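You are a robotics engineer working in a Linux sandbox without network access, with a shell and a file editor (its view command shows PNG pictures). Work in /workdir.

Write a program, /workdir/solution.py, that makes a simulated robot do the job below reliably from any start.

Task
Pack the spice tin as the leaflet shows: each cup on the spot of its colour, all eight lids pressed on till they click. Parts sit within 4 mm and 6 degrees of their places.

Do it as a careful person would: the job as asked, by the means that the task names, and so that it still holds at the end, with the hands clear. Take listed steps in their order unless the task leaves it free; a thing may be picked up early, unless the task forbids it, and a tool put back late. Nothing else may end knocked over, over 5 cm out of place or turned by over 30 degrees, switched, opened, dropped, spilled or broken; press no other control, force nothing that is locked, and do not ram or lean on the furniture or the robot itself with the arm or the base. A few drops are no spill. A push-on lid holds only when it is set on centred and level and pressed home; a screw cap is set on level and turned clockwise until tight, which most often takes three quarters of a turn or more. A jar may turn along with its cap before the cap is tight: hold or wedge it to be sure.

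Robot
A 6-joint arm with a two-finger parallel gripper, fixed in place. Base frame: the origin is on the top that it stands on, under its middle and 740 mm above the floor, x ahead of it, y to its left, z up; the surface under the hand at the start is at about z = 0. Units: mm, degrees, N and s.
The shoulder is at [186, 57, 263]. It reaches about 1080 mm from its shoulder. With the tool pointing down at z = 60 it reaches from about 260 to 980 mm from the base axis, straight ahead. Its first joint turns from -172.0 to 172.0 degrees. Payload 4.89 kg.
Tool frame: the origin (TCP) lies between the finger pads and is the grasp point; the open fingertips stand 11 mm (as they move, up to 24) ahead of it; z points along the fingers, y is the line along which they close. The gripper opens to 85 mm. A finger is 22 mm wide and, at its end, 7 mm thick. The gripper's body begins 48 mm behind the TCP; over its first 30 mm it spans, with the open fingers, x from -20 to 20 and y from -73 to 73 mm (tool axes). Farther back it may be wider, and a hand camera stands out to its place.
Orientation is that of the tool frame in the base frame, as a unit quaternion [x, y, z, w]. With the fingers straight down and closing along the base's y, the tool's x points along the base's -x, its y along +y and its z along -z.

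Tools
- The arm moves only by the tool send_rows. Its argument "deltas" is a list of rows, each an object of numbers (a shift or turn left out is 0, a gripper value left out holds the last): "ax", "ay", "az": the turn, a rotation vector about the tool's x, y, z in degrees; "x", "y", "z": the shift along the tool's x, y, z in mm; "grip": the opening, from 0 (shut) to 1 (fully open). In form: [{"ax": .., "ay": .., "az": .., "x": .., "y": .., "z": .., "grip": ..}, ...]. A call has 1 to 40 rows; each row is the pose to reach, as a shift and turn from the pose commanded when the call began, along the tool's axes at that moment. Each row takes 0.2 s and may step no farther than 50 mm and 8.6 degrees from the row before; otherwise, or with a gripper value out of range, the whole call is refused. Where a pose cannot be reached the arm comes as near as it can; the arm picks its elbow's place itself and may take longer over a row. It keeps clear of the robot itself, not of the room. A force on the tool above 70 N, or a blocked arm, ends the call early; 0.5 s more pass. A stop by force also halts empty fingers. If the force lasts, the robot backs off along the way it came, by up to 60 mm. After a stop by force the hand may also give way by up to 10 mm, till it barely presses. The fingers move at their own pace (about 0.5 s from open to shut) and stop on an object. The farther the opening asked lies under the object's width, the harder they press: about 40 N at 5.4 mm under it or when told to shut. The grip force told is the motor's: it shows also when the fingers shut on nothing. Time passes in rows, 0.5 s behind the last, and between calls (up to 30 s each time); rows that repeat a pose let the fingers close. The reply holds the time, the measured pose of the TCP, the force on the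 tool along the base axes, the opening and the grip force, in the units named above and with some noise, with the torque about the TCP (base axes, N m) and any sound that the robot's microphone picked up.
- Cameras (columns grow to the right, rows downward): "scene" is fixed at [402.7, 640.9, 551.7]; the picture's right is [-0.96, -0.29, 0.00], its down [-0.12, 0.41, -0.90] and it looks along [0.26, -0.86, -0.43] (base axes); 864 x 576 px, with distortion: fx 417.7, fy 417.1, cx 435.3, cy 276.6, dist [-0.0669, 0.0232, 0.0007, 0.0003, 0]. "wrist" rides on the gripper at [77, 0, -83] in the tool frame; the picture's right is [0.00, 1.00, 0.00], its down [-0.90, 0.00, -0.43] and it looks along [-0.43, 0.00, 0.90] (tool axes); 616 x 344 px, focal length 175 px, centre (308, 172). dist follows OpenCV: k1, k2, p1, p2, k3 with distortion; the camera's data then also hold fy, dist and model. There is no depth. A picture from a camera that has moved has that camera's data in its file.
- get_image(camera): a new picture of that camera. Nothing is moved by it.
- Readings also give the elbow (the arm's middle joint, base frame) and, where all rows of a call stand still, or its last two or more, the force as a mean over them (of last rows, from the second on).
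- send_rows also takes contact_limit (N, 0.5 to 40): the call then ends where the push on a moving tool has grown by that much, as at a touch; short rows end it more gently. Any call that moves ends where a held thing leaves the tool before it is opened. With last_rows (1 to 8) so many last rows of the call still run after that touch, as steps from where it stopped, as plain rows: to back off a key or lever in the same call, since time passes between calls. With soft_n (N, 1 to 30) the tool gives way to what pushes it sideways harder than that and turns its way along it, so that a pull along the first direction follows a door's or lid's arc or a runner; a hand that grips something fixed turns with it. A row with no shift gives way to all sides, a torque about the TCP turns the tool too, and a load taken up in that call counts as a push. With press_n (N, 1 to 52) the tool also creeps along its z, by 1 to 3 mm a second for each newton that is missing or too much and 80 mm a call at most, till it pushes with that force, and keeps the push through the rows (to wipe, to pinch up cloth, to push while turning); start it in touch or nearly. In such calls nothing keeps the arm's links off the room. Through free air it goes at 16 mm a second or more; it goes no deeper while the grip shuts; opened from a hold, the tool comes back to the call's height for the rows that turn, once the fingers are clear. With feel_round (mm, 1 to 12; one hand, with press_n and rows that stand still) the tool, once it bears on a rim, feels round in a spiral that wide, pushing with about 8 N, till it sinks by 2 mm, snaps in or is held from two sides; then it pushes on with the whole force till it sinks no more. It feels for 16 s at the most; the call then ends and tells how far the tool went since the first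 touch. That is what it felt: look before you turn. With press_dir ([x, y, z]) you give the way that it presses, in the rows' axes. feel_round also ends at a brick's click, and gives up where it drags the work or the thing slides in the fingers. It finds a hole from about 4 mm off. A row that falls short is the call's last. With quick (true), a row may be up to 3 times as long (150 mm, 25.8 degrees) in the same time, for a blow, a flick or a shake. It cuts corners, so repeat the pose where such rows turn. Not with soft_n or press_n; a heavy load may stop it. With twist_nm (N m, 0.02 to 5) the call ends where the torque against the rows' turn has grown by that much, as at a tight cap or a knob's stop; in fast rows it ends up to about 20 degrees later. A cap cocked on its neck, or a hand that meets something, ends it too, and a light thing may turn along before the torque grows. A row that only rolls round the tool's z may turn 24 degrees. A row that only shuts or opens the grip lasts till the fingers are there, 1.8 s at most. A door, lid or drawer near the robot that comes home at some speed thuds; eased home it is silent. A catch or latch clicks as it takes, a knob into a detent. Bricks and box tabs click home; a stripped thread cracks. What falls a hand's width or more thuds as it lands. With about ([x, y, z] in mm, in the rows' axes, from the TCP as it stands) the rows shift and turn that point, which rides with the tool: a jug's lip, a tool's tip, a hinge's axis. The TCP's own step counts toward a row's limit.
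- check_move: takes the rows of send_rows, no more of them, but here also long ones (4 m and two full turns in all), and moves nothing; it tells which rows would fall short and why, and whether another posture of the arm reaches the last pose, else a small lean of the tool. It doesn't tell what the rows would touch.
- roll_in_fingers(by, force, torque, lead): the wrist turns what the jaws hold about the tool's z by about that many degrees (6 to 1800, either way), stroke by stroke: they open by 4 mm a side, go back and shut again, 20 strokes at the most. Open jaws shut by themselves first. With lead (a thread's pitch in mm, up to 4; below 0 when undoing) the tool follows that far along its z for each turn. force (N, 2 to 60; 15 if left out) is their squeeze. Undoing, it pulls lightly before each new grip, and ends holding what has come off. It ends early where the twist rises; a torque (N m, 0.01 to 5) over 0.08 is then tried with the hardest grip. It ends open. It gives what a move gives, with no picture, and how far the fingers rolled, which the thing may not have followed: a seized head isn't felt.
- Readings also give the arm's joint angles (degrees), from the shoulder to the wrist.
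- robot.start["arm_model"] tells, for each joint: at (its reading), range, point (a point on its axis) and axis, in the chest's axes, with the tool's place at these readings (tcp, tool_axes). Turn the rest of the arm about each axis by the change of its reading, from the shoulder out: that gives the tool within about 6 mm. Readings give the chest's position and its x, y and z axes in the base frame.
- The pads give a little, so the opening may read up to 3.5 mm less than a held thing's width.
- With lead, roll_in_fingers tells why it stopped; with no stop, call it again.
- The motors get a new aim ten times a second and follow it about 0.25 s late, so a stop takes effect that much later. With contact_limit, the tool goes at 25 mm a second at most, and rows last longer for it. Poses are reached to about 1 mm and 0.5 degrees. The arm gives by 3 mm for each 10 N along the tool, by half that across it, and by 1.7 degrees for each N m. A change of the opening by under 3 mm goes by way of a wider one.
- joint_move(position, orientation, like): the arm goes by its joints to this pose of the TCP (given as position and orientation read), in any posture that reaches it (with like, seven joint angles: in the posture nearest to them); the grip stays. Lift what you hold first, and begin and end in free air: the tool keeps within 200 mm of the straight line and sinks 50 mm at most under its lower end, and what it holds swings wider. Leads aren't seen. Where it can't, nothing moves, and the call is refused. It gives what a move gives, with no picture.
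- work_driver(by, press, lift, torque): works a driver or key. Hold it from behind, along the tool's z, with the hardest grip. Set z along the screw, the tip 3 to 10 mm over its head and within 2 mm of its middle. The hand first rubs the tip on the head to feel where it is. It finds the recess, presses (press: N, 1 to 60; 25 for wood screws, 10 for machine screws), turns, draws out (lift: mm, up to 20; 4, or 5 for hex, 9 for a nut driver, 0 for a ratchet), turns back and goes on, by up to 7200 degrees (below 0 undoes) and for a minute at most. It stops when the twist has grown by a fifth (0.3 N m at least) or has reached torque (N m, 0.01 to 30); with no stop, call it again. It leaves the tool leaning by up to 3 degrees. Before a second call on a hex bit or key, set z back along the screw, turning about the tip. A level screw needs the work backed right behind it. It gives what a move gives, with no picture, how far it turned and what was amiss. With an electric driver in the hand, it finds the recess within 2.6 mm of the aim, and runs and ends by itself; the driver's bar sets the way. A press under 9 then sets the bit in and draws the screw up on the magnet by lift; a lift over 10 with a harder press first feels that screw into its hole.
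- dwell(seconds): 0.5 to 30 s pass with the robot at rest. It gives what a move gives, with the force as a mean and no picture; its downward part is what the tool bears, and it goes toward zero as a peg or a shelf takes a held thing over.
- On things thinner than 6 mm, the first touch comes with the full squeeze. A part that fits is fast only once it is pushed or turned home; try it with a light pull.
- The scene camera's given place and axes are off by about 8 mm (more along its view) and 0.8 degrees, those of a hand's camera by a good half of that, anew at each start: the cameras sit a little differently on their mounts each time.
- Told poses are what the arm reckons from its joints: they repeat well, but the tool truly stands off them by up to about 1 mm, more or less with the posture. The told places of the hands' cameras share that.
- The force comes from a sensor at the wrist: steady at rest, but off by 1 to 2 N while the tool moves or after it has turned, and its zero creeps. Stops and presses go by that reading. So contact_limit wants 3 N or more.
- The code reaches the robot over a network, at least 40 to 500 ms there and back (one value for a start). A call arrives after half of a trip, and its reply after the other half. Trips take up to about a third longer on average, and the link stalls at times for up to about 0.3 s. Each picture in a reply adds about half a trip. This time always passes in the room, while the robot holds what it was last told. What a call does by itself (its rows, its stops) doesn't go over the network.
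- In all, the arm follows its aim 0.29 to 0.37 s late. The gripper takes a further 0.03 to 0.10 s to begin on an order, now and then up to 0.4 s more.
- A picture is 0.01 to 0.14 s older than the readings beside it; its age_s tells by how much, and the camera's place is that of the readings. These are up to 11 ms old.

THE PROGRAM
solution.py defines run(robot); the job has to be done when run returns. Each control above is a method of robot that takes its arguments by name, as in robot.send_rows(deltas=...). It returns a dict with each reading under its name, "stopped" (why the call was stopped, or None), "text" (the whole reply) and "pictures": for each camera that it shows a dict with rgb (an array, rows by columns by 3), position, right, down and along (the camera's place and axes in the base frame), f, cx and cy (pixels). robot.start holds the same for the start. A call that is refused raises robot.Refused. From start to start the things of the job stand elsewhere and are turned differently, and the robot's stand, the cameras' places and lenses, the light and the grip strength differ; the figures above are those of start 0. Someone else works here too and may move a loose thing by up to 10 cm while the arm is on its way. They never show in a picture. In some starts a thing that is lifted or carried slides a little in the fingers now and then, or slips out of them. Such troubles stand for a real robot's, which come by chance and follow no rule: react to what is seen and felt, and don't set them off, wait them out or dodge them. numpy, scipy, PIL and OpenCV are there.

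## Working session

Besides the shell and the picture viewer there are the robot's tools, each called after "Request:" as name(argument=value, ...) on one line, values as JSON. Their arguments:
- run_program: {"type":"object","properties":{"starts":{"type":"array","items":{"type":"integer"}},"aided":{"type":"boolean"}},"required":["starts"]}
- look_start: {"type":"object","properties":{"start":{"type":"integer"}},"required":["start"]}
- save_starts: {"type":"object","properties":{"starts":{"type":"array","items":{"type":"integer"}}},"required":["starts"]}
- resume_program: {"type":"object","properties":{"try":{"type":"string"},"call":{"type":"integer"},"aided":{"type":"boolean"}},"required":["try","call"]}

Start 0 reads:
time: 0.0
position: [359.4, -338.4, 345.9]
orientation: [0.0, 1.0, 0.0, 0.0]
ft_force: [0.0, 0.0, 0.0]
wrist_torque: [0.0, 0.0, 0.0]
gripper_width: 85.3
finger_force: 0.0
joint angles: [-65.8, -6.5, 0.0, 110.9, 104.4, 90.0, -65.8]
elbow: [45.7, 46.9, 685.1]
chest position: [0.0, 0.1, 263.0]
chest axes: [[1.0, 0.0, 0.0], [0.0, 1.0, 0.0], [0.0, 0.0, 1.0]]
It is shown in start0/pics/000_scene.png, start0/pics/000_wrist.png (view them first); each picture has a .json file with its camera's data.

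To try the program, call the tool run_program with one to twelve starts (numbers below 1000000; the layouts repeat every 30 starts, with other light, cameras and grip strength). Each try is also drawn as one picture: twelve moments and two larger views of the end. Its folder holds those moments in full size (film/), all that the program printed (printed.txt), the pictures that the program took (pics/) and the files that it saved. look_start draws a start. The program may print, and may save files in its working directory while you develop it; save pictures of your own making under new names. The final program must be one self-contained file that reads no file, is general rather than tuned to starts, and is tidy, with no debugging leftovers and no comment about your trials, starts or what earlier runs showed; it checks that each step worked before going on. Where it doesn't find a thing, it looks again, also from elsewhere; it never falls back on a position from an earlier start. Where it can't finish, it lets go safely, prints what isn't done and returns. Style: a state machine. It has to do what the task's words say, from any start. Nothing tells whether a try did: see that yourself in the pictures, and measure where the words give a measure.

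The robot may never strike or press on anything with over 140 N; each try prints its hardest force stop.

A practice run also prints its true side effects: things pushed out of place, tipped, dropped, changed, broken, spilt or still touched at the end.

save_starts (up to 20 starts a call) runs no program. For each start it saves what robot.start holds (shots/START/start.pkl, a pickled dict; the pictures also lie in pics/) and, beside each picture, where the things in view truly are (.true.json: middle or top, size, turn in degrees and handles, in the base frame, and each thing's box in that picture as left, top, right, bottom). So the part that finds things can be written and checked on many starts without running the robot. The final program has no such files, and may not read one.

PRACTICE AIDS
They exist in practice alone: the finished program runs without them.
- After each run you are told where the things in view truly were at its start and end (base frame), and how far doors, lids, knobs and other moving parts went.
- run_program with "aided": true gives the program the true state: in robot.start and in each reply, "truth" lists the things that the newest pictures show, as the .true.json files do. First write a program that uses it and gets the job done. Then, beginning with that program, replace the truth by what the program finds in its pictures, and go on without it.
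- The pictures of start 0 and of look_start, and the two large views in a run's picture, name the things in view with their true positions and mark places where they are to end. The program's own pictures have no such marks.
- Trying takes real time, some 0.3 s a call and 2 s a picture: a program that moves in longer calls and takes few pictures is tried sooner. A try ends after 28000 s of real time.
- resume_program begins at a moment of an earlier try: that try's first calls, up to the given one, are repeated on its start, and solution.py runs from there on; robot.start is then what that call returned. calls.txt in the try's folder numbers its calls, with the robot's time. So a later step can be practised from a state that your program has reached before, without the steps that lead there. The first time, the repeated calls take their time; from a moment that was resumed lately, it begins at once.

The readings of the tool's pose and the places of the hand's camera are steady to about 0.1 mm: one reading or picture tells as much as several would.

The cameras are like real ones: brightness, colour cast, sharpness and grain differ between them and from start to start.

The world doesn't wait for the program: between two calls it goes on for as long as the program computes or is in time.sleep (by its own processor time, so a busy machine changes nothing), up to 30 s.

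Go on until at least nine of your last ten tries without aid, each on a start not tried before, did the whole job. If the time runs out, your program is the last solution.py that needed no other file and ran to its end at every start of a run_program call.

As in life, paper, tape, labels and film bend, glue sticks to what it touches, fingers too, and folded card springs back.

```bash
cd /workdir; ls -laR . | head -50; cat start0/pics/*.json; nproc; free -g
```

```text
.:
total 16
drwxr-xr-x  4 agent agent 4096 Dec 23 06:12 .
drwxr-xr-x 22 root  root  4096 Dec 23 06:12 ..
drwxr-xr-x  2 agent agent 4096 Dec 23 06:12 pics
drwxr-xr-x  3 agent agent 4096 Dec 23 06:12 start0

./pics:
total 8
drwxr-xr-x 2 agent agent 4096 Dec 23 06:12 .
drwxr-xr-x 4 agent agent 4096 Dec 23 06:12 ..

./start0:
total 12
drwxr-xr-x 3 agent agent 4096 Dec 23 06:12 .
drwxr-xr-x 4 agent agent 4096 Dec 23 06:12 ..
drwxr-xr-x 2 agent agent 4096 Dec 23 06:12 pics

./start0/pics:
total 1020
drwxr-xr-x 2 agent agent   4096 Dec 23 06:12 .
drwxr-xr-x 3 agent agent   4096 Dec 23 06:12 ..
-rw-r--r-- 1 agent agent    273 Jan  1  1970 000_scene.json
-rw-r--r-- 1 agent agent 700088 Jan  1  1970 000_scene.png
-rw-r--r-- 1 agent agent    193 Jan  1  1970 000_wrist.json
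-rw-r--r-- 1 agent agent 324040 Jan  1  1970 000_wrist.png
{"position": [402.7, 640.9, 551.7], "right": [-0.9578, -0.2874, 0.0], "down": [-0.1245, 0.4149, -0.9013], "along": [0.259, -0.8633, -0.4332], "f": 417.7, "cx": 435.3, "cy": 276.6, "fy": 417.1, "dist": [-0.0669, 0.0232, 0.0007, 0.0003, 0], "model": "radial", "age_s": 0.063}{"position": [282.0, -338.1, 429.6], "right": [-0.0005, 1.0, 0.0005], "down": [0.9023, 0.0002, 0.4311], "along": [0.4311, 0.0007, -0.9023], "f": 174.7, "cx": 308.0, "cy": 172.0, "age_s": 0.027}2
               total        used        free      shared  buff/cache   available
Mem:               3           0           3           0           0           3
Swap:              0           0           0
```

View /workdir/start0/pics/000_scene.png

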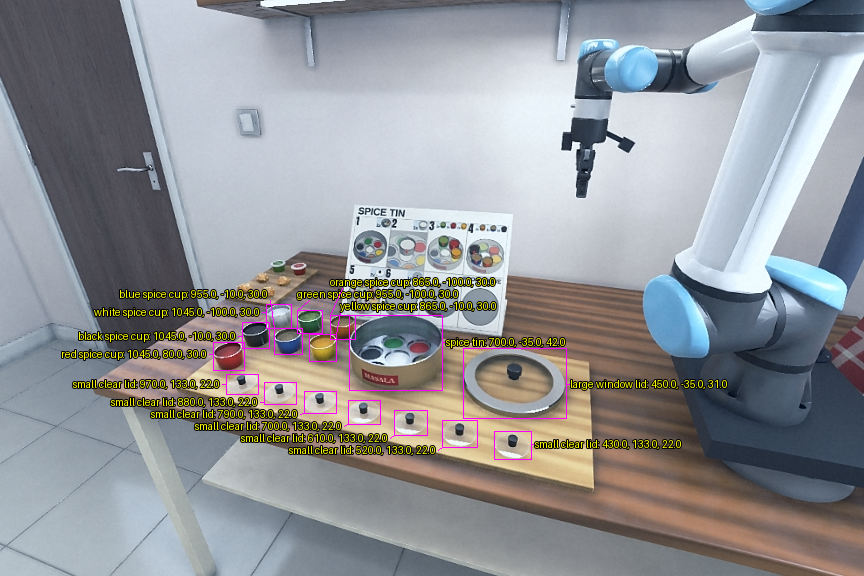

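View /workdir/start0/pics/000_wrist.png

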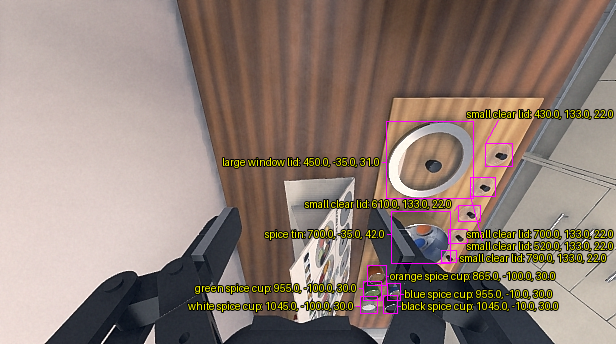

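Request:
save_starts(starts=[0,1,2,3,4,5,6,7,8,9,10,11,12,13,14,15,16,17,18,19])

```text
shots/0: start.pkl, pics/000_scene.true.json, pics/000_wrist.true.json
shots/1: start.pkl, pics/000_scene.true.json, pics/000_wrist.true.json
shots/2: start.pkl, pics/000_scene.true.json, pics/000_wrist.true.json
start 3: the simulator could not run this start; take another
shots/4: start.pkl, pics/000_scene.true.json, pics/000_wrist.true.json
shots/5: start.pkl, pics/000_scene.true.json, pics/000_wrist.true.json
shots/6: start.pkl, pics/000_scene.true.json, pics/000_wrist.true.json
shots/7: start.pkl, pics/000_scene.true.json, pics/000_wrist.true.json
shots/8: start.pkl, pics/000_scene.true.json, pics/000_wrist.true.json
shots/9: start.pkl, pics/000_scene.true.json, pics/000_wrist.true.json
shots/10: start.pkl, pics/000_scene.true.json, pics/000_wrist.true.json
shots/11: start.pkl, pics/000_scene.true.json, pics/000_wrist.true.json
shots/12: start.pkl, pics/000_scene.true.json, pics/000_wrist.true.json
shots/13: start.pkl, pics/000_scene.true.json, pics/000_wrist.true.json
shots/14: start.pkl, pics/000_scene.true.json, pics/000_wrist.true.json
shots/15: start.pkl, pics/000_scene.true.json, pics/000_wrist.true.json
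shots/16: start.pkl, pics/000_scene.true.json, pics/000_wrist.true.json
shots/17: start.pkl, pics/000_scene.true.json, pics/000_wrist.true.json
shots/18: start.pkl, pics/000_scene.true.json, pics/000_wrist.true.json
shots/19: start.pkl, pics/000_scene.true.json, pics/000_wrist.true.json
```

```bash
cd /workdir; ls -R shots/0; cat shots/0/pics/000_scene.true.json; echo; cat shots/0/pics/000_wrist.true.json; python3 -c "
import pickle
d=pickle.load(open('shots/0/start.pkl','rb'))
for k,v in d.items():
    if k=='pictures':
        for c,p in v.items():
            print(c,{a:(b if a!='rgb' else b.shape) for a,b in p.items()})
    else: print(k,repr(v))
"; python3 -c "import cv2,scipy,numpy,sys;print(cv2.__version__,scipy.__version__,numpy.__version__,sys.version)"; pip list 2>/dev/null
```

```text
shots/0:
pics
start.pkl

shots/0/pics:
000_scene.json
000_scene.png
000_scene.true.json
000_wrist.json
000_wrist.png
000_wrist.true.json
{"time_s": 0.0, "things": [{"name": "spice tin", "centre": [700.0, -35.0, 42.0], "size": [196.0, 196.0, 60.0], "yaw": -180.0, "tilt": 0, "foot_top_z": [12.0, 72.0], "box": [349, 315, 442, 390]}, {"name": "white spice cup", "centre": [1045.0, -100.0, 30.0], "size": [58.0, 58.0, 36.0], "yaw": -180.0, "tilt": 0, "foot_top_z": [12.0, 48.0], "box": [266, 304, 291, 328]}, {"name": "yellow spice cup", "centre": [865.0, -10.0, 30.0], "size": [58.0, 58.0, 36.0], "yaw": -180.0, "tilt": 0, "foot_top_z": [12.0, 48.0], "box": [309, 334, 336, 361]}, {"name": "red spice cup", "centre": [1045.0, 80.0, 30.0], "size": [58.0, 58.0, 36.0], "yaw": -180.0, "tilt": 0, "foot_top_z": [12.0, 48.0], "box": [213, 342, 244, 370]}, {"name": "green spice cup", "centre": [955.0, -100.0, 30.0], "size": [58.0, 58.0, 36.0], "yaw": -180.0, "tilt": 0, "foot_top_z": [12.0, 48.0],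 "box": [297, 310, 322, 333]}, {"name": "black spice cup", "centre": [1045.0, -10.0, 30.0], "size": [58.0, 58.0, 36.0], "yaw": -180.0, "tilt": 0, "foot_top_z": [12.0, 48.0], "box": [242, 322, 269, 348]}, {"name": "blue spice cup", "centre": [955.0, -10.0, 30.0], "size": [58.0, 58.0, 36.0], "yaw": -180.0, "tilt": 0, "foot_top_z": [12.0, 48.0], "box": [274, 328, 302, 354]}, {"name": "orange spice cup", "centre": [865.0, -100.0, 30.0], "size": [58.0, 58.0, 36.0], "yaw": -180.0, "tilt": 0, "foot_top_z": [12.0, 48.0], "box": [330, 315, 355, 339]}, {"name": "small clear lid", "centre": [970.0, 133.0, 22.0], "size": [59.0, 59.0, 20.0], "yaw": -180.0, "tilt": 0, "foot_top_z": [12.0, 32.0], "box": [226, 374, 258, 394]}, {"name": "small clear lid", "centre": [880.0, 133.0, 22.0], "size": [59.0, 59.0, 20.0], "yaw": -180.0, "tilt": 0, "foot_top_z": [12.0, 32.0], "box": [264, 382, 296, 404]}, {"name": "small clear lid", "centre": [790.0, 133.0, 22.0], "size": [59.0, 59.0, 20.0], "yaw": -180.0, "tilt": 0, "foot_top_z": [12.0, 32.0], "box": [304, 391, 336, 413]}, {"name": "small clear lid", "centre": [700.0, 133.0, 22.0], "size": [59.0, 59.0, 20.0], "yaw": -180.0, "tilt": 0, "foot_top_z": [12.0, 32.0], "box": [348, 400, 380, 424]}, {"name": "small clear lid", "centre": [610.0, 133.0, 22.0], "size": [59.0, 59.0, 20.0], "yaw": -180.0, "tilt": 0, "foot_top_z": [12.0, 32.0], "box": [394, 410, 427, 435]}, {"name": "small clear lid", "centre": [520.0, 133.0, 22.0], "size": [59.0, 59.0, 20.0], "yaw": -180.0, "tilt": 0, "foot_top_z": [12.0, 32.0], "box": [442, 420, 477, 447]}, {"name": "small clear lid", "centre": [430.0, 133.0, 22.0], "size": [59.0, 59.0, 20.0], "yaw": -180.0, "tilt": 0, "foot_top_z": [12.0, 32.0], "box": [494, 431, 531, 459]}, {"name": "large window lid", "centre": [450.0, -35.0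, 31.0], "size": [204.0, 204.0, 37.0], "yaw": 180.0, "tilt": 0, "foot_top_z": [12.0, 49.0], "box": [463, 348, 566, 418]}]}
{"time_s": 0.0, "things": [{"name": "spice tin", "centre": [700.0, -35.0, 42.0], "size": [196.0, 196.0, 60.0], "yaw": -180.0, "tilt": 0, "foot_top_z": [12.0, 72.0], "box": [391, 211, 450, 263]}, {"name": "white spice cup", "centre": [1045.0, -100.0, 30.0], "size": [58.0, 58.0, 36.0], "yaw": -180.0, "tilt": 0, "foot_top_z": [12.0, 48.0], "box": [360, 296, 377, 313]}, {"name": "yellow spice cup", "centre": [865.0, -10.0, 30.0], "size": [58.0, 58.0, 36.0], "yaw": -180.0, "tilt": 0, "foot_top_z": [12.0, 48.0]}, {"name": "red spice cup", "centre": [1045.0, 80.0, 30.0], "size": [58.0, 58.0, 36.0], "yaw": -180.0, "tilt": 0, "foot_top_z": [12.0, 48.0]}, {"name": "green spice cup", "centre": [955.0, -100.0, 30.0], "size": [58.0, 58.0, 36.0], "yaw": -180.0, "tilt": 0, "foot_top_z": [12.0, 48.0], "box": [363, 281, 381, 300]}, {"name": "black spice cup", "centre": [1045.0, -10.0, 30.0], "size": [58.0, 58.0, 36.0], "yaw": -180.0, "tilt": 0, "foot_top_z": [12.0, 48.0], "box": [383, 295, 397, 313]}, {"name": "blue spice cup", "centre": [955.0, -10.0, 30.0], "size": [58.0, 58.0, 36.0], "yaw": -180.0, "tilt": 0, "foot_top_z": [12.0, 48.0], "box": [387, 283, 400, 300]}, {"name": "orange spice cup", "centre": [865.0, -100.0, 30.0], "size": [58.0, 58.0, 36.0], "yaw": -180.0, "tilt": 0, "foot_top_z": [12.0, 48.0], "box": [367, 265, 386, 285]}, {"name": "small clear lid", "centre": [970.0, 133.0, 22.0], "size": [59.0, 59.0, 20.0], "yaw": -180.0, "tilt": 0, "foot_top_z": [12.0, 32.0]}, {"name": "small clear lid", "centre": [880.0, 133.0, 22.0], "size": [59.0, 59.0, 20.0], "yaw": -180.0, "tilt": 0, "foot_top_z": [12.0, 32.0]}, {"name": "small clear lid", "centre": [790.0, 133.0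, 22.0], "size": [59.0, 59.0, 20.0], "yaw": -180.0, "tilt": 0, "foot_top_z": [12.0, 32.0], "box": [441, 250, 456, 262]}, {"name": "small clear lid", "centre": [700.0, 133.0, 22.0], "size": [59.0, 59.0, 20.0], "yaw": -180.0, "tilt": 0, "foot_top_z": [12.0, 32.0], "box": [448, 229, 467, 243]}, {"name": "small clear lid", "centre": [610.0, 133.0, 22.0], "size": [59.0, 59.0, 20.0], "yaw": -180.0, "tilt": 0, "foot_top_z": [12.0, 32.0], "box": [458, 205, 480, 221]}, {"name": "small clear lid", "centre": [520.0, 133.0, 22.0], "size": [59.0, 59.0, 20.0], "yaw": -180.0, "tilt": 0, "foot_top_z": [12.0, 32.0], "box": [470, 177, 495, 196]}, {"name": "small clear lid", "centre": [430.0, 133.0, 22.0], "size": [59.0, 59.0, 20.0], "yaw": -180.0, "tilt": 0, "foot_top_z": [12.0, 32.0], "box": [485, 143, 512, 166]}, {"name": "large window lid", "centre": [450.0, -35.0, 31.0], "size": [204.0, 204.0, 37.0], "yaw": 180.0, "tilt": 0, "foot_top_z": [12.0, 49.0], "box": [386, 121, 473, 198]}]}stopped None
text 'time: 0.0\nposition: [359.4, -338.4, 345.9]\norientation: [0.0, 1.0, 0.0, 0.0]\nft_force: [0.0, 0.0, 0.0]\nwrist_torque: [0.0, 0.0, 0.0]\ngripper_width: 85.3\nfinger_force: 0.0\njoint angles: [-65.8, -6.5, 0.0, 110.9, 104.4, 90.0, -65.8]\nelbow: [45.7, 46.9, 685.1]\nchest position: [0.0, 0.1, 263.0]\nchest axes: [[1.0, 0.0, 0.0], [0.0, 1.0, 0.0], [0.0, 0.0, 1.0]]'
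time 0.0
position [359.4, -338.4, 345.9]
orientation [0.0, 1.0, 0.0, 0.0]
ft_force [0.0, 0.0, 0.0]
wrist_torque [0.0, 0.0, 0.0]
gripper_width 85.3
finger_force 0.0
joint angles [-65.8, -6.5, 0.0, 110.9, 104.4, 90.0, -65.8]
elbow [45.7, 46.9, 685.1]
chest position [0.0, 0.1, 263.0]
chest axes [[1.0, 0.0, 0.0], [0.0, 1.0, 0.0], [0.0, 0.0, 1.0]]
scene {'position': array([402.7, 640.9, 551.7]), 'right': array([-0.9578, -0.2874,  0.    ]), 'down': array([-0.1245,  0.4149, -0.9013]), 'along': array([ 0.259 , -0.8633, -0.4332]), 'f': 417.7, 'cx': 435.3, 'cy': 276.6, 'fy': 417.1, 'dist': array([-0.0669,  0.0232,  0.0007,  0.0003,  0.    ]), 'model': 'radial', 'age_s': 0.063, 'rgb': (576, 864, 3)}
wrist {'position': array([ 282. , -338.1,  429.6]), 'right': array([-5.e-04,  1.e+00,  5.e-04]), 'down': array([9.023e-01, 2.000e-04, 4.311e-01]), 'along': array([ 4.311e-01,  7.000e-04, -9.023e-01]), 'f': 174.7, 'cx': 308.0, 'cy': 172.0, 'age_s': 0.027, 'rgb': (344, 616, 3)}
arm_model {'at': [-65.76, -6.54, 0.0, 110.91, 104.39, 90.0, -65.77], 'range': [[-170.0, 170.0], [-95.0, 112.0], [0.0, 0.0], [2.0, 164.0], [-66.0, 273.0], [-170.0, 170.0], [-175.0, 175.0]], 'point': [[60.0, 0.0, 0.0], [185.8, 56.7, 0.0], [185.8, 56.7, 0.0], [46.5, 47.0, 422.3], [202.4, -299.2, 325.0], [318.2, -247.1, 325.0], [359.3, -338.3, 225.0]], 'axis': [[0.0, 0.0, 1.0], [0.9119, 0.4105, 0.0], [0.0, 0.0, 0.0], [0.9119, 0.4105, 0.0], [-0.9119, -0.4105, 0.0], [-0.4105, 0.9119, -0.0003], [0.0001, -0.0003, -1.0]], 'slides': [False, False, False, False, False, False, False], 'tcp': [359.3, -338.3, 83.0], 'tool_axes': [[-1.0, -0.0001, -0.0001], [-0.0001, 1.0, -0.0003], [0.0001, -0.0003, -1.0]]}
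4.12.0 1.16.1 2.3.5 3.13.15 (main, Aug  5 2026, 12:25:43) [GCC 15.3.0]
```

Request:
save_starts(starts=[20,21,22,23,24,25,26,27,28,29])

```text
shots/20: start.pkl, pics/000_scene.true.json, pics/000_wrist.true.json
shots/21: start.pkl, pics/000_scene.true.json, pics/000_wrist.true.json
shots/22: start.pkl, pics/000_scene.true.json, pics/000_wrist.true.json
shots/23: start.pkl, pics/000_scene.true.json, pics/000_wrist.true.json
shots/24: start.pkl, pics/000_scene.true.json, pics/000_wrist.true.json
shots/25: start.pkl, pics/000_scene.true.json, pics/000_wrist.true.json
shots/26: start.pkl, pics/000_scene.true.json, pics/000_wrist.true.json
shots/27: start.pkl, pics/000_scene.true.json, pics/000_wrist.true.json
shots/28: start.pkl, pics/000_scene.true.json, pics/000_wrist.true.json
shots/29: start.pkl, pics/000_scene.true.json, pics/000_wrist.true.json
```

```bash
cd /workdir; cat > summ.py <<'E'
import pickle,json,os
import numpy as np
for s in range(30):
    if not os.path.exists(f'shots/{s}/start.pkl'): continue
    d=pickle.load(open(f'shots/{s}/start.pkl','rb'))
    t=json.load(open(f'shots/{s}/pics/000_scene.true.json'))['things']
    print(s,'pos',d['position'],d['orientation'],'cam',d['pictures']['scene']['position'],'f',d['pictures']['scene']['f'],d['pictures']['wrist']['f'], d['chest position'], d['pictures']['wrist']['rgb'].shape, 'dist' in d['pictures']['wrist'])
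    print('   ',' '.join(f"{x['name'].split()[0]}({x['centre'][0]:.0f},{x['centre'][1]:.0f}"+(f",z{x['foot_top_z']},yaw{x['yaw']},{x['size']}" if x['name'].split()[0] in('spice',) else '')+")" for x in t))
E
python3 summ.py
python3 - <<'E'
from PIL import Image
import os
ims=[Image.open(f'/workdir/shots/{s}/pics/000_scene.png') for s in [1,2,4,5,6,7]]
W=Image.new('RGB',(864*2,576*3))
for i,im in enumerate(ims): W.paste(im,((i%2)*864,(i//2)*576))
W.save('/workdir/m.png')
E
```

```text
0 pos [359.4, -338.4, 345.9] [0.0, 1.0, 0.0, 0.0] cam [402.7 640.9 551.7] f 417.7 174.7 [0.0, 0.1, 263.0] (344, 616, 3) False
    spice(700,-35,z[12.0, 72.0],yaw-180.0,[196.0, 196.0, 60.0]) white(1045,-100) yellow(865,-10) red(1045,80) green(955,-100) black(1045,-10) blue(955,-10) orange(865,-100) small(970,133) small(880,133) small(790,133) small(700,133) small(610,133) small(520,133) small(430,133) large(450,-35)
1 pos [422.6, -213.4, 324.0] [0.0, 1.0, 0.0, 0.0] cam [403.7 642.8 709.6] f 409.5 174.7 [-0.0, -0.1, 262.9] (344, 616, 3) False
    spice(699,-24,z[12.0, 72.0],yaw179.0,[196.0, 196.0, 60.0]) white(1042,-97) yellow(865,-3) red(1047,83) green(952,-95) black(1045,-7) blue(955,-5) orange(862,-93) small(973,137) small(883,140) small(793,142) small(703,144) small(613,146) small(523,148) small(433,150) large(449,-18)
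2 pos [548.6, 181.1, 346.5] [0.0, 1.0, 0.0, -0.001] cam [404.7 641.6 552. ] f 470.9 174.7 [0.1, 0.1, 262.9] (344, 616, 3) False
    spice(700,-35,z[12.0, 72.0],yaw-180.0,[196.0, 196.0, 60.0]) white(1045,-100) yellow(865,-10) red(1045,80) green(955,-100) black(1045,-10) blue(955,-10) orange(865,-100) small(970,133) small(880,133) small(790,133) small(700,133) small(610,133) small(520,133) small(430,133) large(450,-35)
4 pos [504.8, 73.5, 346.8] [0.0, 1.0, -0.001, 0.0] cam [407.6 644.  552.2] f 349.3 174.7 [0.1, 0.1, 262.8] (344, 616, 3) False
    spice(700,-35,z[12.0, 72.0],yaw-180.0,[196.0, 196.0, 60.0]) white(1045,-100) yellow(865,-10) red(1045,80) green(955,-100) black(1045,-10) blue(955,-10) orange(865,-100) small(970,133) small(880,133) small(790,133) small(700,133) small(610,133) small(520,133) small(430,133) large(450,-35)
5 pos [390.7, 347.7, 350.7] [-0.001, 1.0, 0.0, 0.0] cam [405.  643.4 549.8] f 364.1 174.7 [0.2, -0.1, 262.9] (344, 616, 3) False
    spice(703,-26,z[12.0, 72.0],yaw-180.0,[196.0, 196.0, 60.0]) white(1048,-90) yellow(868,-1) red(1048,90) green(958,-91) black(1048,0) blue(958,-1) orange(868,-91) small(972,143) small(882,142) small(792,142) small(702,142) small(613,142) small(523,141) small(433,141) large(453,-27)
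6 pos [488.9, 174.5, 358.6] [0.0, 1.0, 0.0, 0.0] cam [405.2 494.9 708.7] f 425.0 174.7 [0.1, 0.1, 263.0] (344, 616, 3) False
    spice(702,-17,z[12.0, 72.0],yaw179.0,[196.0, 196.0, 60.0]) white(1046,-88) yellow(867,5) red(1049,92) green(956,-86) black(1047,2) blue(957,4) orange(866,-85) small(975,146) small(885,148) small(795,149) small(705,151) small(615,152) small(525,153) small(435,155) large(452,-14)
7 pos [456.7, -166.8, 294.5] [0.0, 1.0, 0.0, 0.0] cam [401.6 491.9 709.9] f 387.5 174.7 [-0.1, 0.1, 263.0] (344, 616, 3) False
    spice(699,-19,z[12.0, 72.0],yaw-179.0,[196.0, 196.0, 60.0]) white(1045,-80) yellow(863,8) red(1042,100) green(955,-81) black(1043,10) blue(953,9) orange(865,-82) small(967,152) small(877,151) small(787,150) small(697,149) small(607,147) small(517,146) small(427,145) large(449,-23)
8 pos [506.8, -341.8, 342.5] [0.0, 1.0, 0.0, 0.0] cam [401.9 641.1 710.9] f 488.8 174.7 [-0.2, -0.0, 263.1] (344, 616, 3) False
    spice(702,-29,z[12.0, 72.0],yaw-178.0,[196.0, 196.0, 60.0]) white(1050,-79) yellow(866,3) red(1042,100) green(960,-83) black(1046,10) blue(956,7) orange(870,-87) small(965,150) small(875,146) small(785,143) small(695,139) small(605,135) small(515,131) small(425,128) large(452,-39)
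9 pos [535.2, -286.6, 285.4] [0.001, 1.0, 0.0, 0.001] cam [405.1 643.2 550.1] f 397.0 174.7 [0.2, 0.0, 263.1] (344, 616, 3) False
    spice(697,-30,z[12.0, 72.0],yaw-180.0,[196.0, 196.0, 60.0]) white(1042,-95) yellow(862,-5) red(1042,85) green(952,-95) black(1042,-5) blue(952,-5) orange(862,-95) small(967,138) small(877,138) small(787,138) small(697,138) small(607,138) small(517,138) small(427,138) large(447,-30)
10 pos [503.5, 210.0, 260.8] [0.0, 1.0, 0.0, 0.0] cam [398.8 643.7 707.9] f 360.2 174.7 [0.1, -0.1, 263.1] (344, 616, 3) False
    spice(703,-28,z[12.0, 72.0],yaw178.0,[196.0, 196.0, 60.0]) white(1046,-105) yellow(869,-8) red(1052,75) green(956,-101) black(1049,-15) blue(959,-11) orange(866,-98) small(979,131) small(889,134) small(799,137) small(709,140) small(619,143) small(529,146) small(439,149) large(454,-19)
11 pos [460.2, -403.6, 278.0] [0.001, 1.0, 0.0, 0.0] cam [405.3 642.9 550.5] f 476.3 174.7 [-0.0, 0.0, 263.0] (344, 616, 3) False
    spice(701,-29,z[12.0, 72.0],yaw178.0,[196.0, 196.0, 60.0]) white(1044,-104) yellow(866,-9) red(1049,75) green(954,-102) black(1046,-14) blue(956,-12) orange(864,-99) small(976,131) small(886,133) small(796,136) small(706,139) small(616,141) small(526,144) small(436,147) large(451,-22)
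12 pos [477.3, 417.8, 350.0] [0.0, 1.0, 0.0, 0.0] cam [ 53.2 494.5 707.9] f 477.1 174.7 [-0.0, -0.0, 263.1] (344, 616, 3) False
    spice(700,-35,z[12.0, 72.0],yaw-180.0,[196.0, 196.0, 60.0]) white(1045,-100) yellow(865,-10) red(1045,80) green(955,-100) black(1045,-10) blue(955,-10) orange(865,-100) small(970,133) small(880,133) small(790,133) small(700,133) small(610,133) small(520,133) small(430,133) large(450,-35)
13 pos [537.0, -70.5, 270.5] [0.0, 1.0, 0.0, 0.0] cam [403.4 493.4 708.9] f 452.8 174.7 [0.0, 0.0, 263.1] (344, 616, 3) False
    spice(700,-35,z[12.0, 72.0],yaw-180.0,[196.0, 196.0, 60.0]) white(1045,-100) yellow(865,-10) red(1045,80) green(955,-100) black(1045,-10) blue(955,-10) orange(865,-100) small(970,133) small(880,133) small(790,133) small(700,133) small(610,133) small(520,133) small(430,133) large(450,-35)
14 pos [543.3, 49.2, 304.0] [0.0, 1.0, 0.0, 0.0] cam [399.4 640.9 550.9] f 403.8 174.7 [-0.1, 0.0, 263.0] (344, 616, 3) False
    spice(700,-35,z[12.0, 72.0],yaw-180.0,[196.0, 196.0, 60.0]) white(1045,-100) yellow(865,-10) red(1045,80) green(955,-100) black(1045,-10) blue(955,-10) orange(865,-100) small(970,133) small(880,133) small(790,133) small(700,133) small(610,133) small(520,133) small(430,133) large(450,-35)
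15 pos [543.2, -8.1, 347.0] [0.0, 1.0, 0.0, 0.001] cam [405.4 645.2 708.6] f 369.8 174.7 [-0.1, 0.2, 263.1] (344, 616, 3) False
    spice(700,-35,z[12.0, 72.0],yaw-180.0,[196.0, 196.0, 60.0]) white(1045,-100) yellow(865,-10) red(1045,80) green(955,-100) black(1045,-10) blue(955,-10) orange(865,-100) small(970,133) small(880,133) small(790,133) small(700,133) small(610,133) small(520,133) small(430,133) large(450,-35)
16 pos [366.4, -265.6, 336.4] [0.0, 1.0, 0.0, 0.0] cam [404.6 493.6 709.3] f 456.8 174.7 [-0.1, 0.1, 262.9] (344, 616, 3) False
    spice(700,-35,z[12.0, 72.0],yaw-180.0,[196.0, 196.0, 60.0]) white(1045,-100) yellow(865,-10) red(1045,80) green(955,-100) black(1045,-10) blue(955,-10) orange(865,-100) small(970,133) small(880,133) small(790,133) small(700,133) small(610,133) small(520,133) small(430,133) large(450,-35)
17 pos [564.0, -79.6, 265.2] [0.0, 1.0, 0.0, 0.0] cam [400.6 641.7 549.8] f 475.7 174.7 [0.0, 0.1, 262.8] (344, 616, 3) False
    spice(700,-35,z[12.0, 72.0],yaw-180.0,[196.0, 196.0, 60.0]) white(1045,-100) yellow(865,-10) red(1045,80) green(955,-100) black(1045,-10) blue(955,-10) orange(865,-100) small(970,133) small(880,133) small(790,133) small(700,133) small(610,133) small(520,133) small(430,133) large(450,-35)
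18 pos [547.9, -146.7, 266.8] [0.001, 1.0, 0.001, -0.001] cam [404.8 494.5 708.7] f 436.1 174.7 [0.0, 0.0, 262.9] (344, 616, 3) False
    spice(700,-35,z[12.0, 72.0],yaw-180.0,[196.0, 196.0, 60.0]) white(1045,-100) yellow(865,-10) red(1045,80) green(955,-100) black(1045,-10) blue(955,-10) orange(865,-100) small(970,133) small(880,133) small(790,133) small(700,133) small(610,133) small(520,133) small(430,133) large(450,-35)
19 pos [399.3, 376.2, 264.9] [0.0, 1.0, 0.0, 0.0] cam [406.1 643.6 550.5] f 422.4 174.7 [-0.0, -0.1, 263.2] (344, 616, 3) False
    spice(700,-35,z[12.0, 72.0],yaw-180.0,[196.0, 196.0, 60.0]) white(1045,-100) yellow(865,-10) red(1045,80) green(955,-100) black(1045,-10) blue(955,-10) orange(865,-100) small(970,133) small(880,133) small(790,133) small(700,133) small(610,133) small(520,133) small(430,133) large(450,-35)
20 pos [566.8, 192.6, 332.4] [0.0, 1.0, 0.0, 0.0] cam [401.2 641.6 550. ] f 445.7 174.7 [-0.3, 0.0, 262.9] (344, 616, 3) False
    spice(699,-32,z[12.0, 72.0],yaw-179.0,[196.0, 196.0, 60.0]) white(1045,-89) yellow(863,-3) red(1041,91) green(955,-91) black(1043,1) blue(953,-1) orange(865,-93) small(965,143) small(875,140) small(785,138) small(695,136) small(605,134) small(515,132) small(425,130) large(449,-38)
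21 pos [343.6, 311.0, 300.4] [0.0, 1.0, -0.001, -0.001] cam [401.9 493.  708.6] f 476.6 174.7 [0.1, 0.0, 263.0] (344, 616, 3) False
    spice(701,-31,z[12.0, 72.0],yaw-178.0,[196.0, 196.0, 60.0]) white(1048,-86) yellow(865,-1) red(1042,94) green(958,-88) black(1045,4) blue(955,2) orange(868,-91) small(966,145) small(876,142) small(786,140) small(696,137) small(606,135) small(516,132) small(426,129) large(451,-38)
22 pos [532.9, 296.8, 353.4] [0.001, 1.0, 0.0, 0.0] cam [ 54.5 492.2 710.9] f 451.0 174.7 [-0.0, 0.2, 263.0] (344, 616, 3) False
    spice(701,-30,z[12.0, 72.0],yaw177.0,[196.0, 196.0, 60.0]) white(1043,-111) yellow(867,-13) red(1051,69) green(953,-107) blue(957,-17) orange(863,-103) small(978,125) small(889,129) small(799,133) small(709,137) small(619,141) small(529,145) small(439,149) large(452,-19)
23 pos [456.6, 58.9, 336.1] [0.0, 1.0, 0.0, -0.001] cam [404.5 494.8 708.3] f 431.3 174.7 [0.0, 0.0, 262.9] (344, 616, 3) False
    spice(702,-31,z[12.0, 72.0],yaw-179.0,[196.0, 196.0, 60.0]) white(1048,-90) yellow(867,-3) red(1045,90) green(958,-91) black(1047,0) blue(957,-1) orange(868,-93) small(969,142) small(879,141) small(789,139) small(699,137) small(609,136) small(519,134) small(429,133) large(452,-35)
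24 pos [489.5, -104.6, 318.3] [0.0, 1.0, 0.0, 0.0] cam [404.5 642.5 550.5] f 411.3 174.7 [-0.0, -0.1, 263.0] (344, 616, 3) False
    spice(698,-35,z[12.0, 72.0],yaw-179.0,[196.0, 196.0, 60.0]) white(1044,-96) yellow(863,-8) red(1042,84) green(954,-97) black(1043,-6) blue(953,-7) orange(864,-98) small(966,136) small(876,135) small(786,134) small(696,133) small(606,133) small(516,132) small(426,131) large(448,-37)
25 pos [564.0, -289.3, 296.3] [0.0, 1.0, 0.0, 0.0] cam [403.8 641.8 710.9] f 377.1 174.7 [-0.2, 0.2, 262.9] (344, 616, 3) False
    spice(702,-38,z[12.0, 72.0],yaw179.0,[196.0, 196.0, 60.0]) white(1046,-110) yellow(868,-17) red(1050,70) green(956,-108) black(1048,-20) blue(958,-18) orange(866,-107) small(976,124) small(886,126) small(796,128) small(706,130) small(616,131) small(526,133) small(436,135) large(452,-33)
26 pos [498.8, 375.7, 346.1] [0.0, 1.0, 0.0, 0.0] cam [ 58.1 494.4 552.8] f 430.6 174.7 [-0.1, 0.0, 263.0] (344, 616, 3) False
    spice(700,-35,z[12.0, 72.0],yaw-179.0,[196.0, 196.0, 60.0]) white(1046,-95) yellow(865,-8) red(1043,85) green(956,-96) black(1044,-5) blue(955,-6) orange(866,-98) small(967,137) small(877,136) small(787,134) small(697,133) small(607,132) small(517,130) small(427,129) large(450,-39)
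27 pos [445.0, -103.9, 332.5] [0.0, 1.0, 0.0, 0.0] cam [399.4 642.1 549.4] f 377.4 174.7 [0.1, -0.1, 262.9] (344, 616, 3) False
    spice(700,-35,z[12.0, 72.0],yaw-180.0,[196.0, 196.0, 60.0]) white(1045,-100) yellow(865,-10) red(1045,80) green(955,-100) black(1045,-10) blue(955,-10) orange(865,-100) small(970,133) small(880,133) small(790,133) small(700,133) small(610,133) small(520,133) small(430,133) large(450,-35)
28 pos [637.3, 1.8, 355.9] [0.0, 1.0, 0.0, 0.0] cam [404.4 495.6 707.8] f 388.2 174.7 [-0.0, 0.0, 263.0] (344, 616, 3) False
    spice(704,-39,z[12.0, 72.0],yaw179.0,[196.0, 196.0, 60.0]) white(1048,-110) yellow(870,-17) red(1051,70) green(958,-109) black(1050,-20) blue(960,-19) orange(868,-107) small(977,124) small(887,126) small(797,127) small(707,129) small(617,130) small(527,132) small(437,133) large(454,-35)
29 pos [621.9, -101.6, 288.8] [0.0, 1.0, 0.0, 0.0] cam [401.5 492.8 708.7] f 423.0 174.7 [0.1, -0.1, 262.9] (344, 616, 3) False
    spice(700,-35,z[12.0, 72.0],yaw-180.0,[196.0, 196.0, 60.0]) white(1045,-100) yellow(865,-10) red(1045,80) green(955,-100) black(1045,-10) blue(955,-10) orange(865,-100) small(970,133) small(880,133) small(790,133) small(700,133) small(610,133) small(520,133) small(430,133) large(450,-35)
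```

View /workdir/m.png

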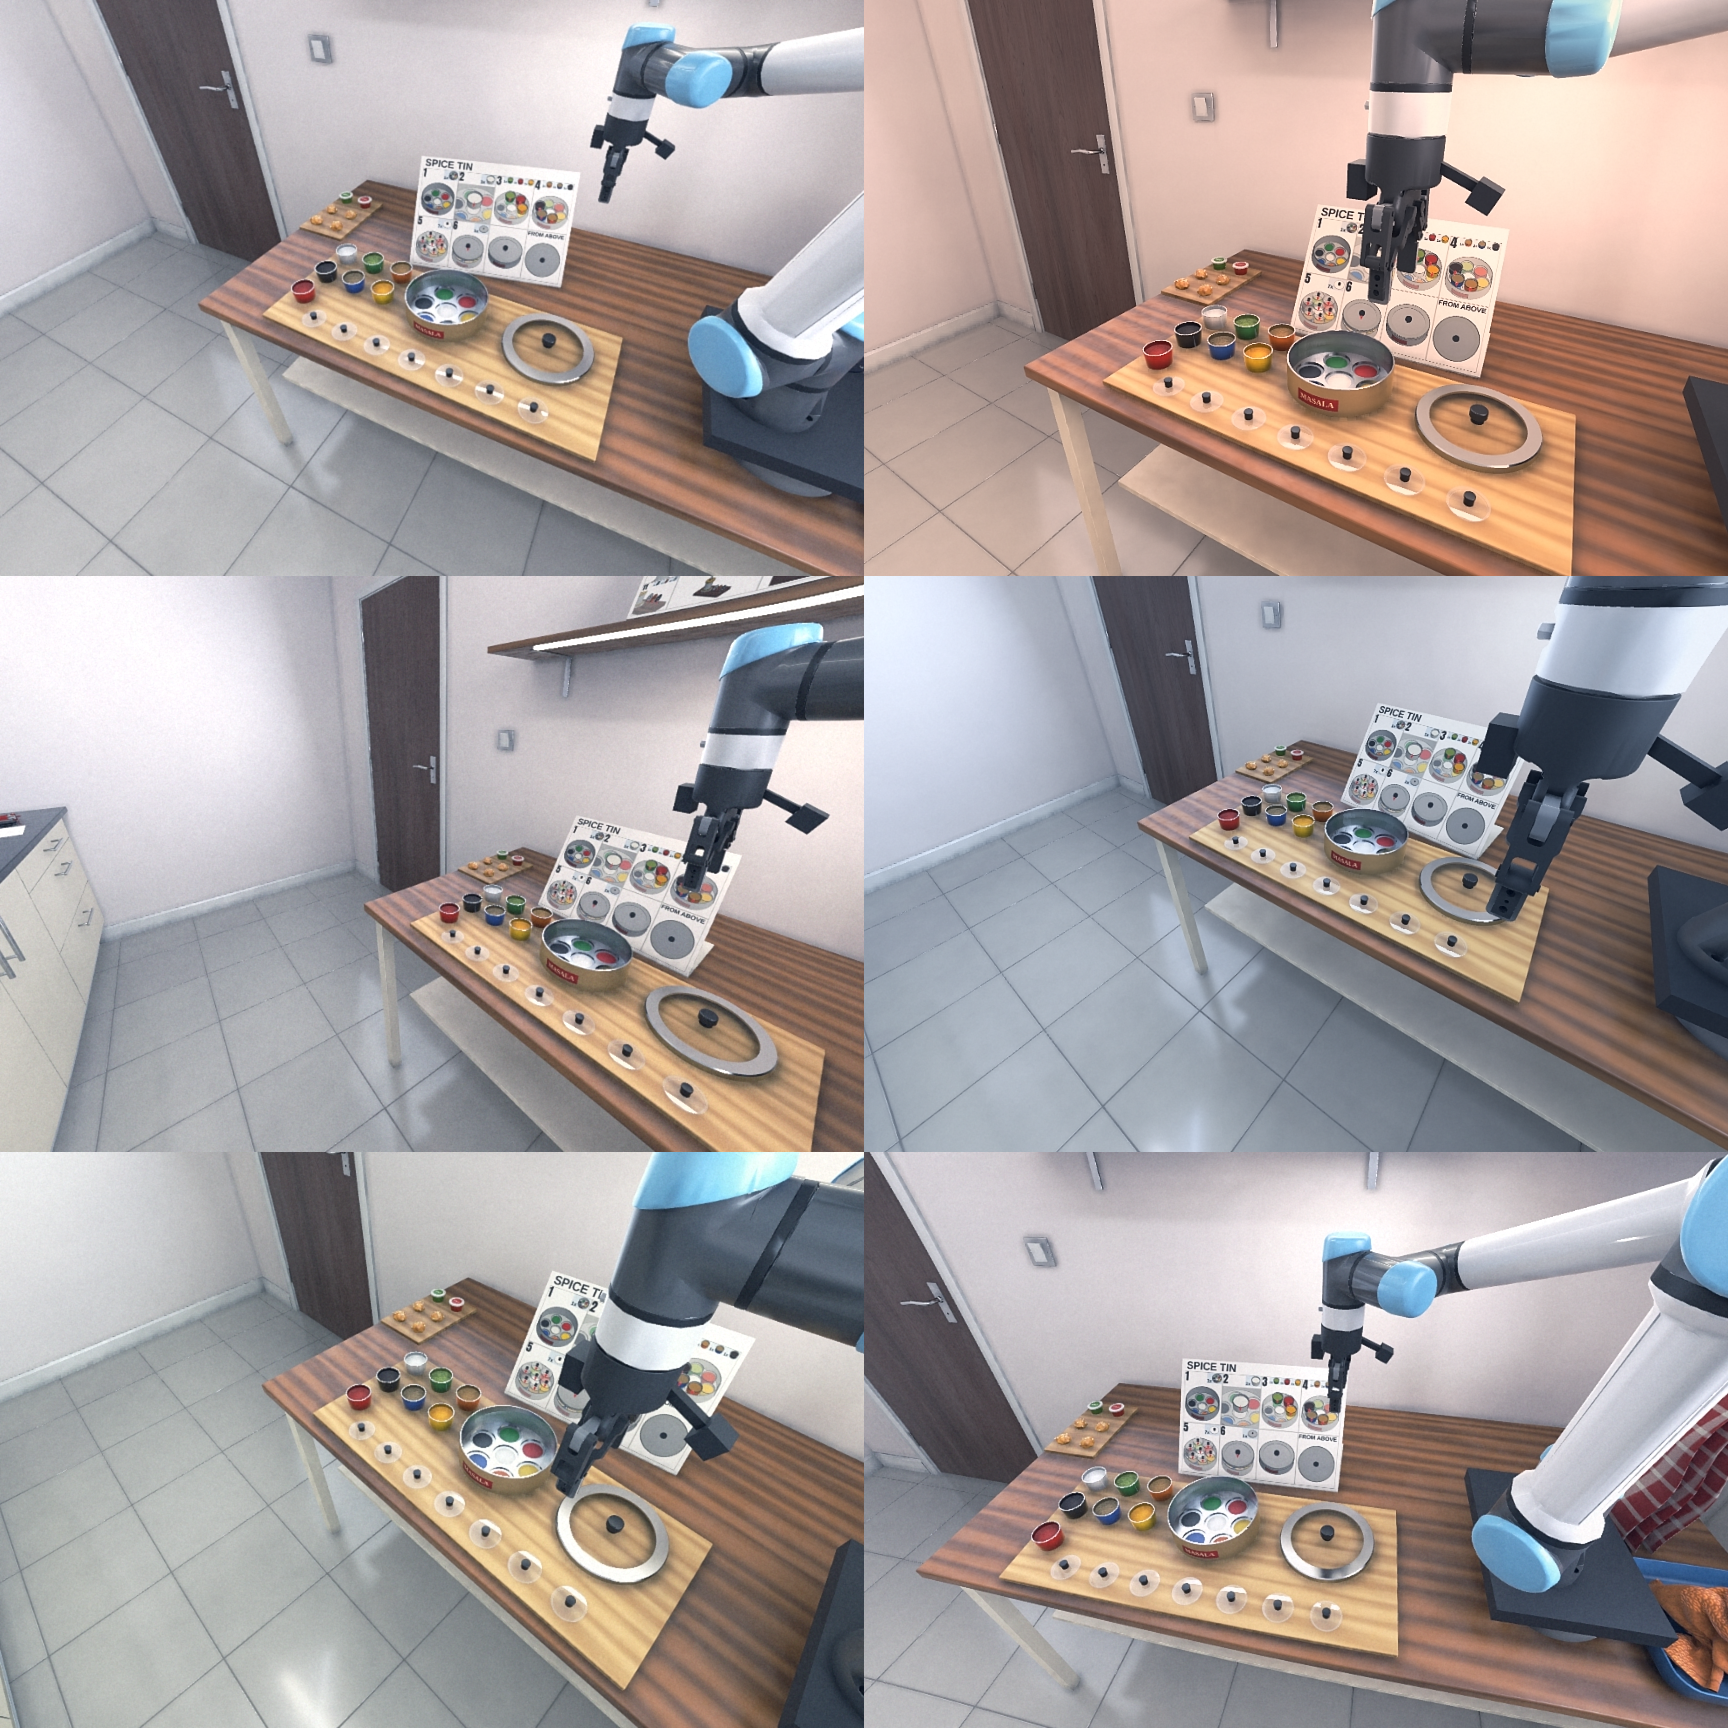

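```bash
cd /workdir; python3 - <<'E'
from PIL import Image
import pickle
for s in [8,11,17,21]:
    d=pickle.load(open(f'shots/{s}/start.pkl','rb'))
    print(s,d['pictures']['scene']['along'])
ims=[Image.open(f'/workdir/shots/{s}/pics/000_scene.png') for s in [11]]
import json
t=json.load(open('shots/11/pics/000_scene.true.json'))['things'][0]['box']
print(t)
cx=(t[0]+t[2])//2; cy=t[1]
ims[0].crop((cx-160,cy-150,cx+200,cy+100)).resize((1440,1000),Image.LANCZOS).save('m.png')
E
```

```text
8 [ 0.178  -0.8423 -0.5088]
11 [ 0.5088 -0.6707 -0.5397]
17 [ 0.0589 -0.7905 -0.6097]
21 [ 0.1781 -0.6699 -0.7208]
[475, 259, 586, 347]
```

View /workdir/m.png

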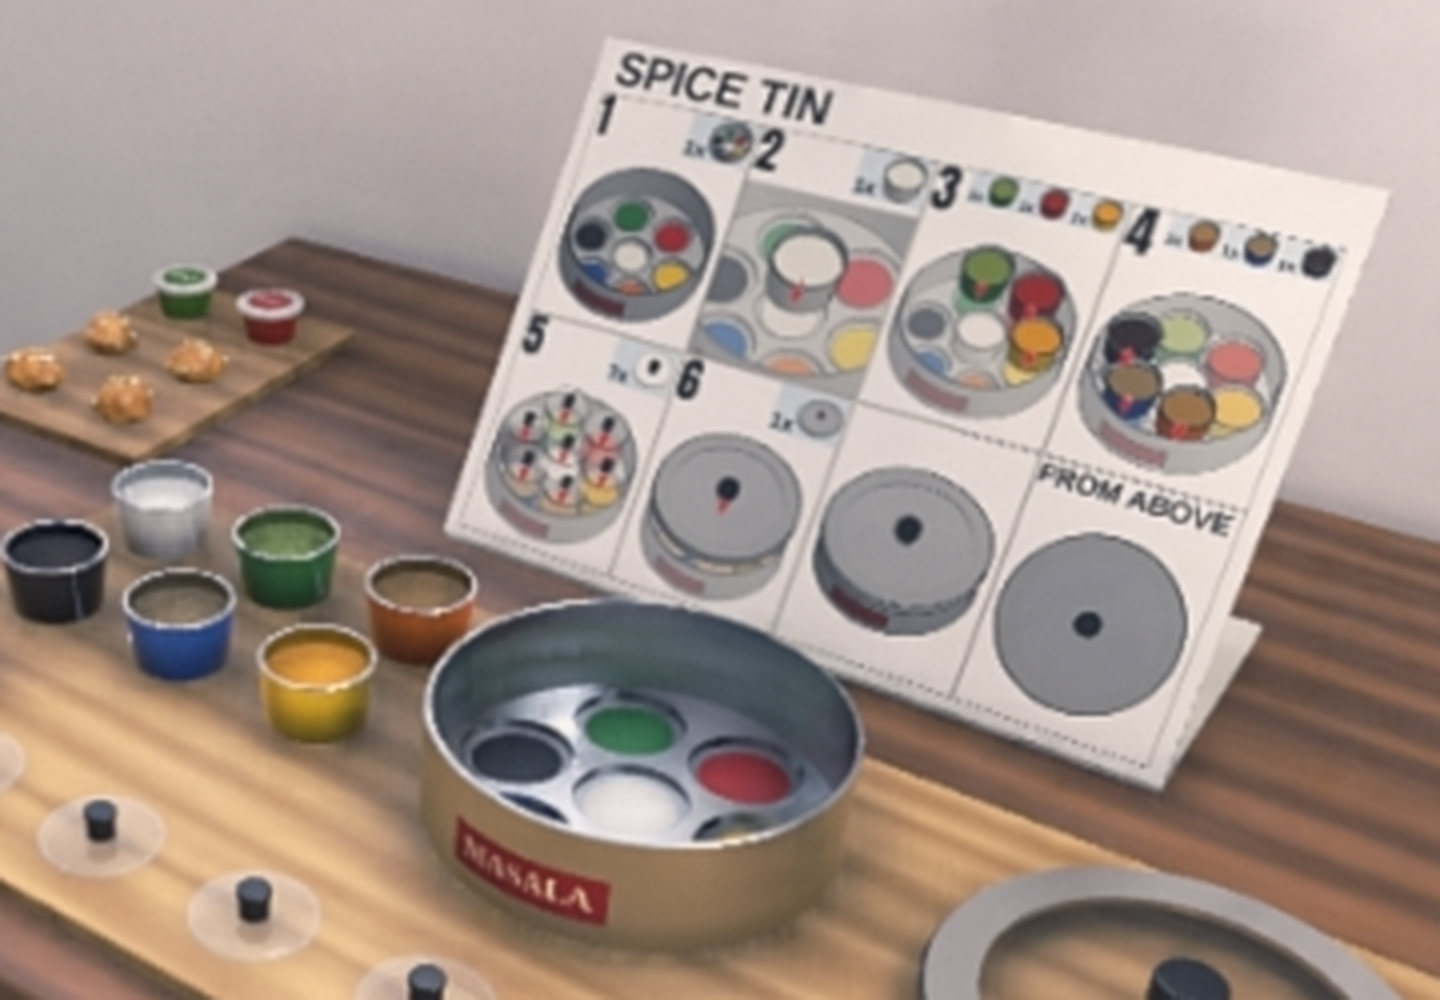

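```bash
cd /workdir; mkdir -p dev; cat > dev/base.py <<'E'
import math, pickle, time
import numpy as np
from scipy.spatial.transform import Rotation as Rot

DOWN = np.diag([-1.0, 1.0, -1.0])
def tool_axes(yaw, lean=0.0):
    """Fingers down, turned by yaw about the vertical; lean swings the fingers away from the camera side."""
    return Rot.from_euler('z', yaw, degrees=True).as_matrix() @ Rot.from_euler('y', -lean, degrees=True).as_matrix() @ DOWN

class Arm:
    def __init__(s, robot):
        s.r = robot; s.last = robot.start; s.sync(); s.log=[]
    def pose(s):
        return np.array(s.last['position'], float), Rot.from_quat(s.last['orientation']).as_matrix()
    def sync(s):
        s.p, s.R = s.pose()
    def rows(s, p, R, step=45., turn=8., grip=None):
        d = s.R.T @ (np.array(p, float) - s.p)
        rv = Rot.from_matrix(s.R.T @ R).as_rotvec(degrees=True)
        n = max(1, math.ceil(np.linalg.norm(d)/step), math.ceil(np.linalg.norm(rv)/turn))
        out=[]
        for i in range(1, n+1):
            k=i/n
            row=dict(zip(('x','y','z','ax','ay','az'), map(float, np.r_[d*k, rv*k])))
            if grip is not None: row['grip']=grip
            out.append(row)
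        return out
    def go(s, p, R=None, hold=1, step=45., turn=8., grip=None, **kw):
        R = s.R if R is None else R
        rows = s.rows(p, R, step, turn, grip)
        rows += [rows[-1]]*hold
        t=time.time()
        s.last = s.r.send_rows(deltas=rows, **kw)
        s.p, s.R = np.array(p,float), R
        pm,Rm = s.pose()
        print('go', np.round(p,1), 'err', np.round(pm-s.p,1), np.round(Rot.from_matrix(Rm@R.T).as_rotvec(degrees=True),2), 'F', s.last['ft_force'], 'w', s.last['gripper_width'], s.last['finger_force'], 'stop', s.last['stopped'], 't', s.last['time'], list(s.last.get('pictures',{})))
        if s.last['stopped']: s.sync()
        return s.last
    def snap(s, name, cam='wrist'):
        o = s.r.get_image(camera=cam)
        pickle.dump(o, open(name+'.pkl','wb'))
        return o
E
cat dev/base.py > solution.py; cat >> solution.py <<'E'

def run(robot):
    a=Arm(robot)
    print([m for m in dir(robot) if not m.startswith('_')])
    a.go([a.p[0],a.p[1],340], tool_axes(0))
    print(a.last['text'])
    a.go([700,-35,340], tool_axes(0))
    o=a.snap('v0'); print(o['text']); print(o.keys())
    a.go([700,-35,150], tool_axes(0)); a.snap('v1')
    a.go([720,-35,95], tool_axes(0)); a.snap('v2'); a.snap('s2','scene')
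    a.go([900,-35,130], tool_axes(0)); a.snap('v3')
    a.go([870,-10,80], tool_axes(0)); a.snap('v4')
    a.go([790,133,100], tool_axes(0)); 
    a.go([790,133,50], tool_axes(0)); a.snap('v5')
    a.go([790,133,150], tool_axes(0)); 
    a.go([450,-35,110], tool_axes(0)); a.snap('v6')
    a.go([450,-35,200], tool_axes(0))
    a.go([680,-35,200], tool_axes(-90,40)); a.snap('v7')
    a.go([450,250,250], tool_axes(90),grip=0.7); a.snap('s3','scene')
    for tgt,R in [([1045,-100,40],tool_axes(0)),([1045,-100,40],tool_axes(0,15)),([1045,-100,40],tool_axes(0,20)),([1045,-100,140],tool_axes(0,20))]:
        rows=a.rows(tgt,R,1000,200)
        print(robot.check_move(deltas=rows)['text'])
E
```

```text
(no output)
```

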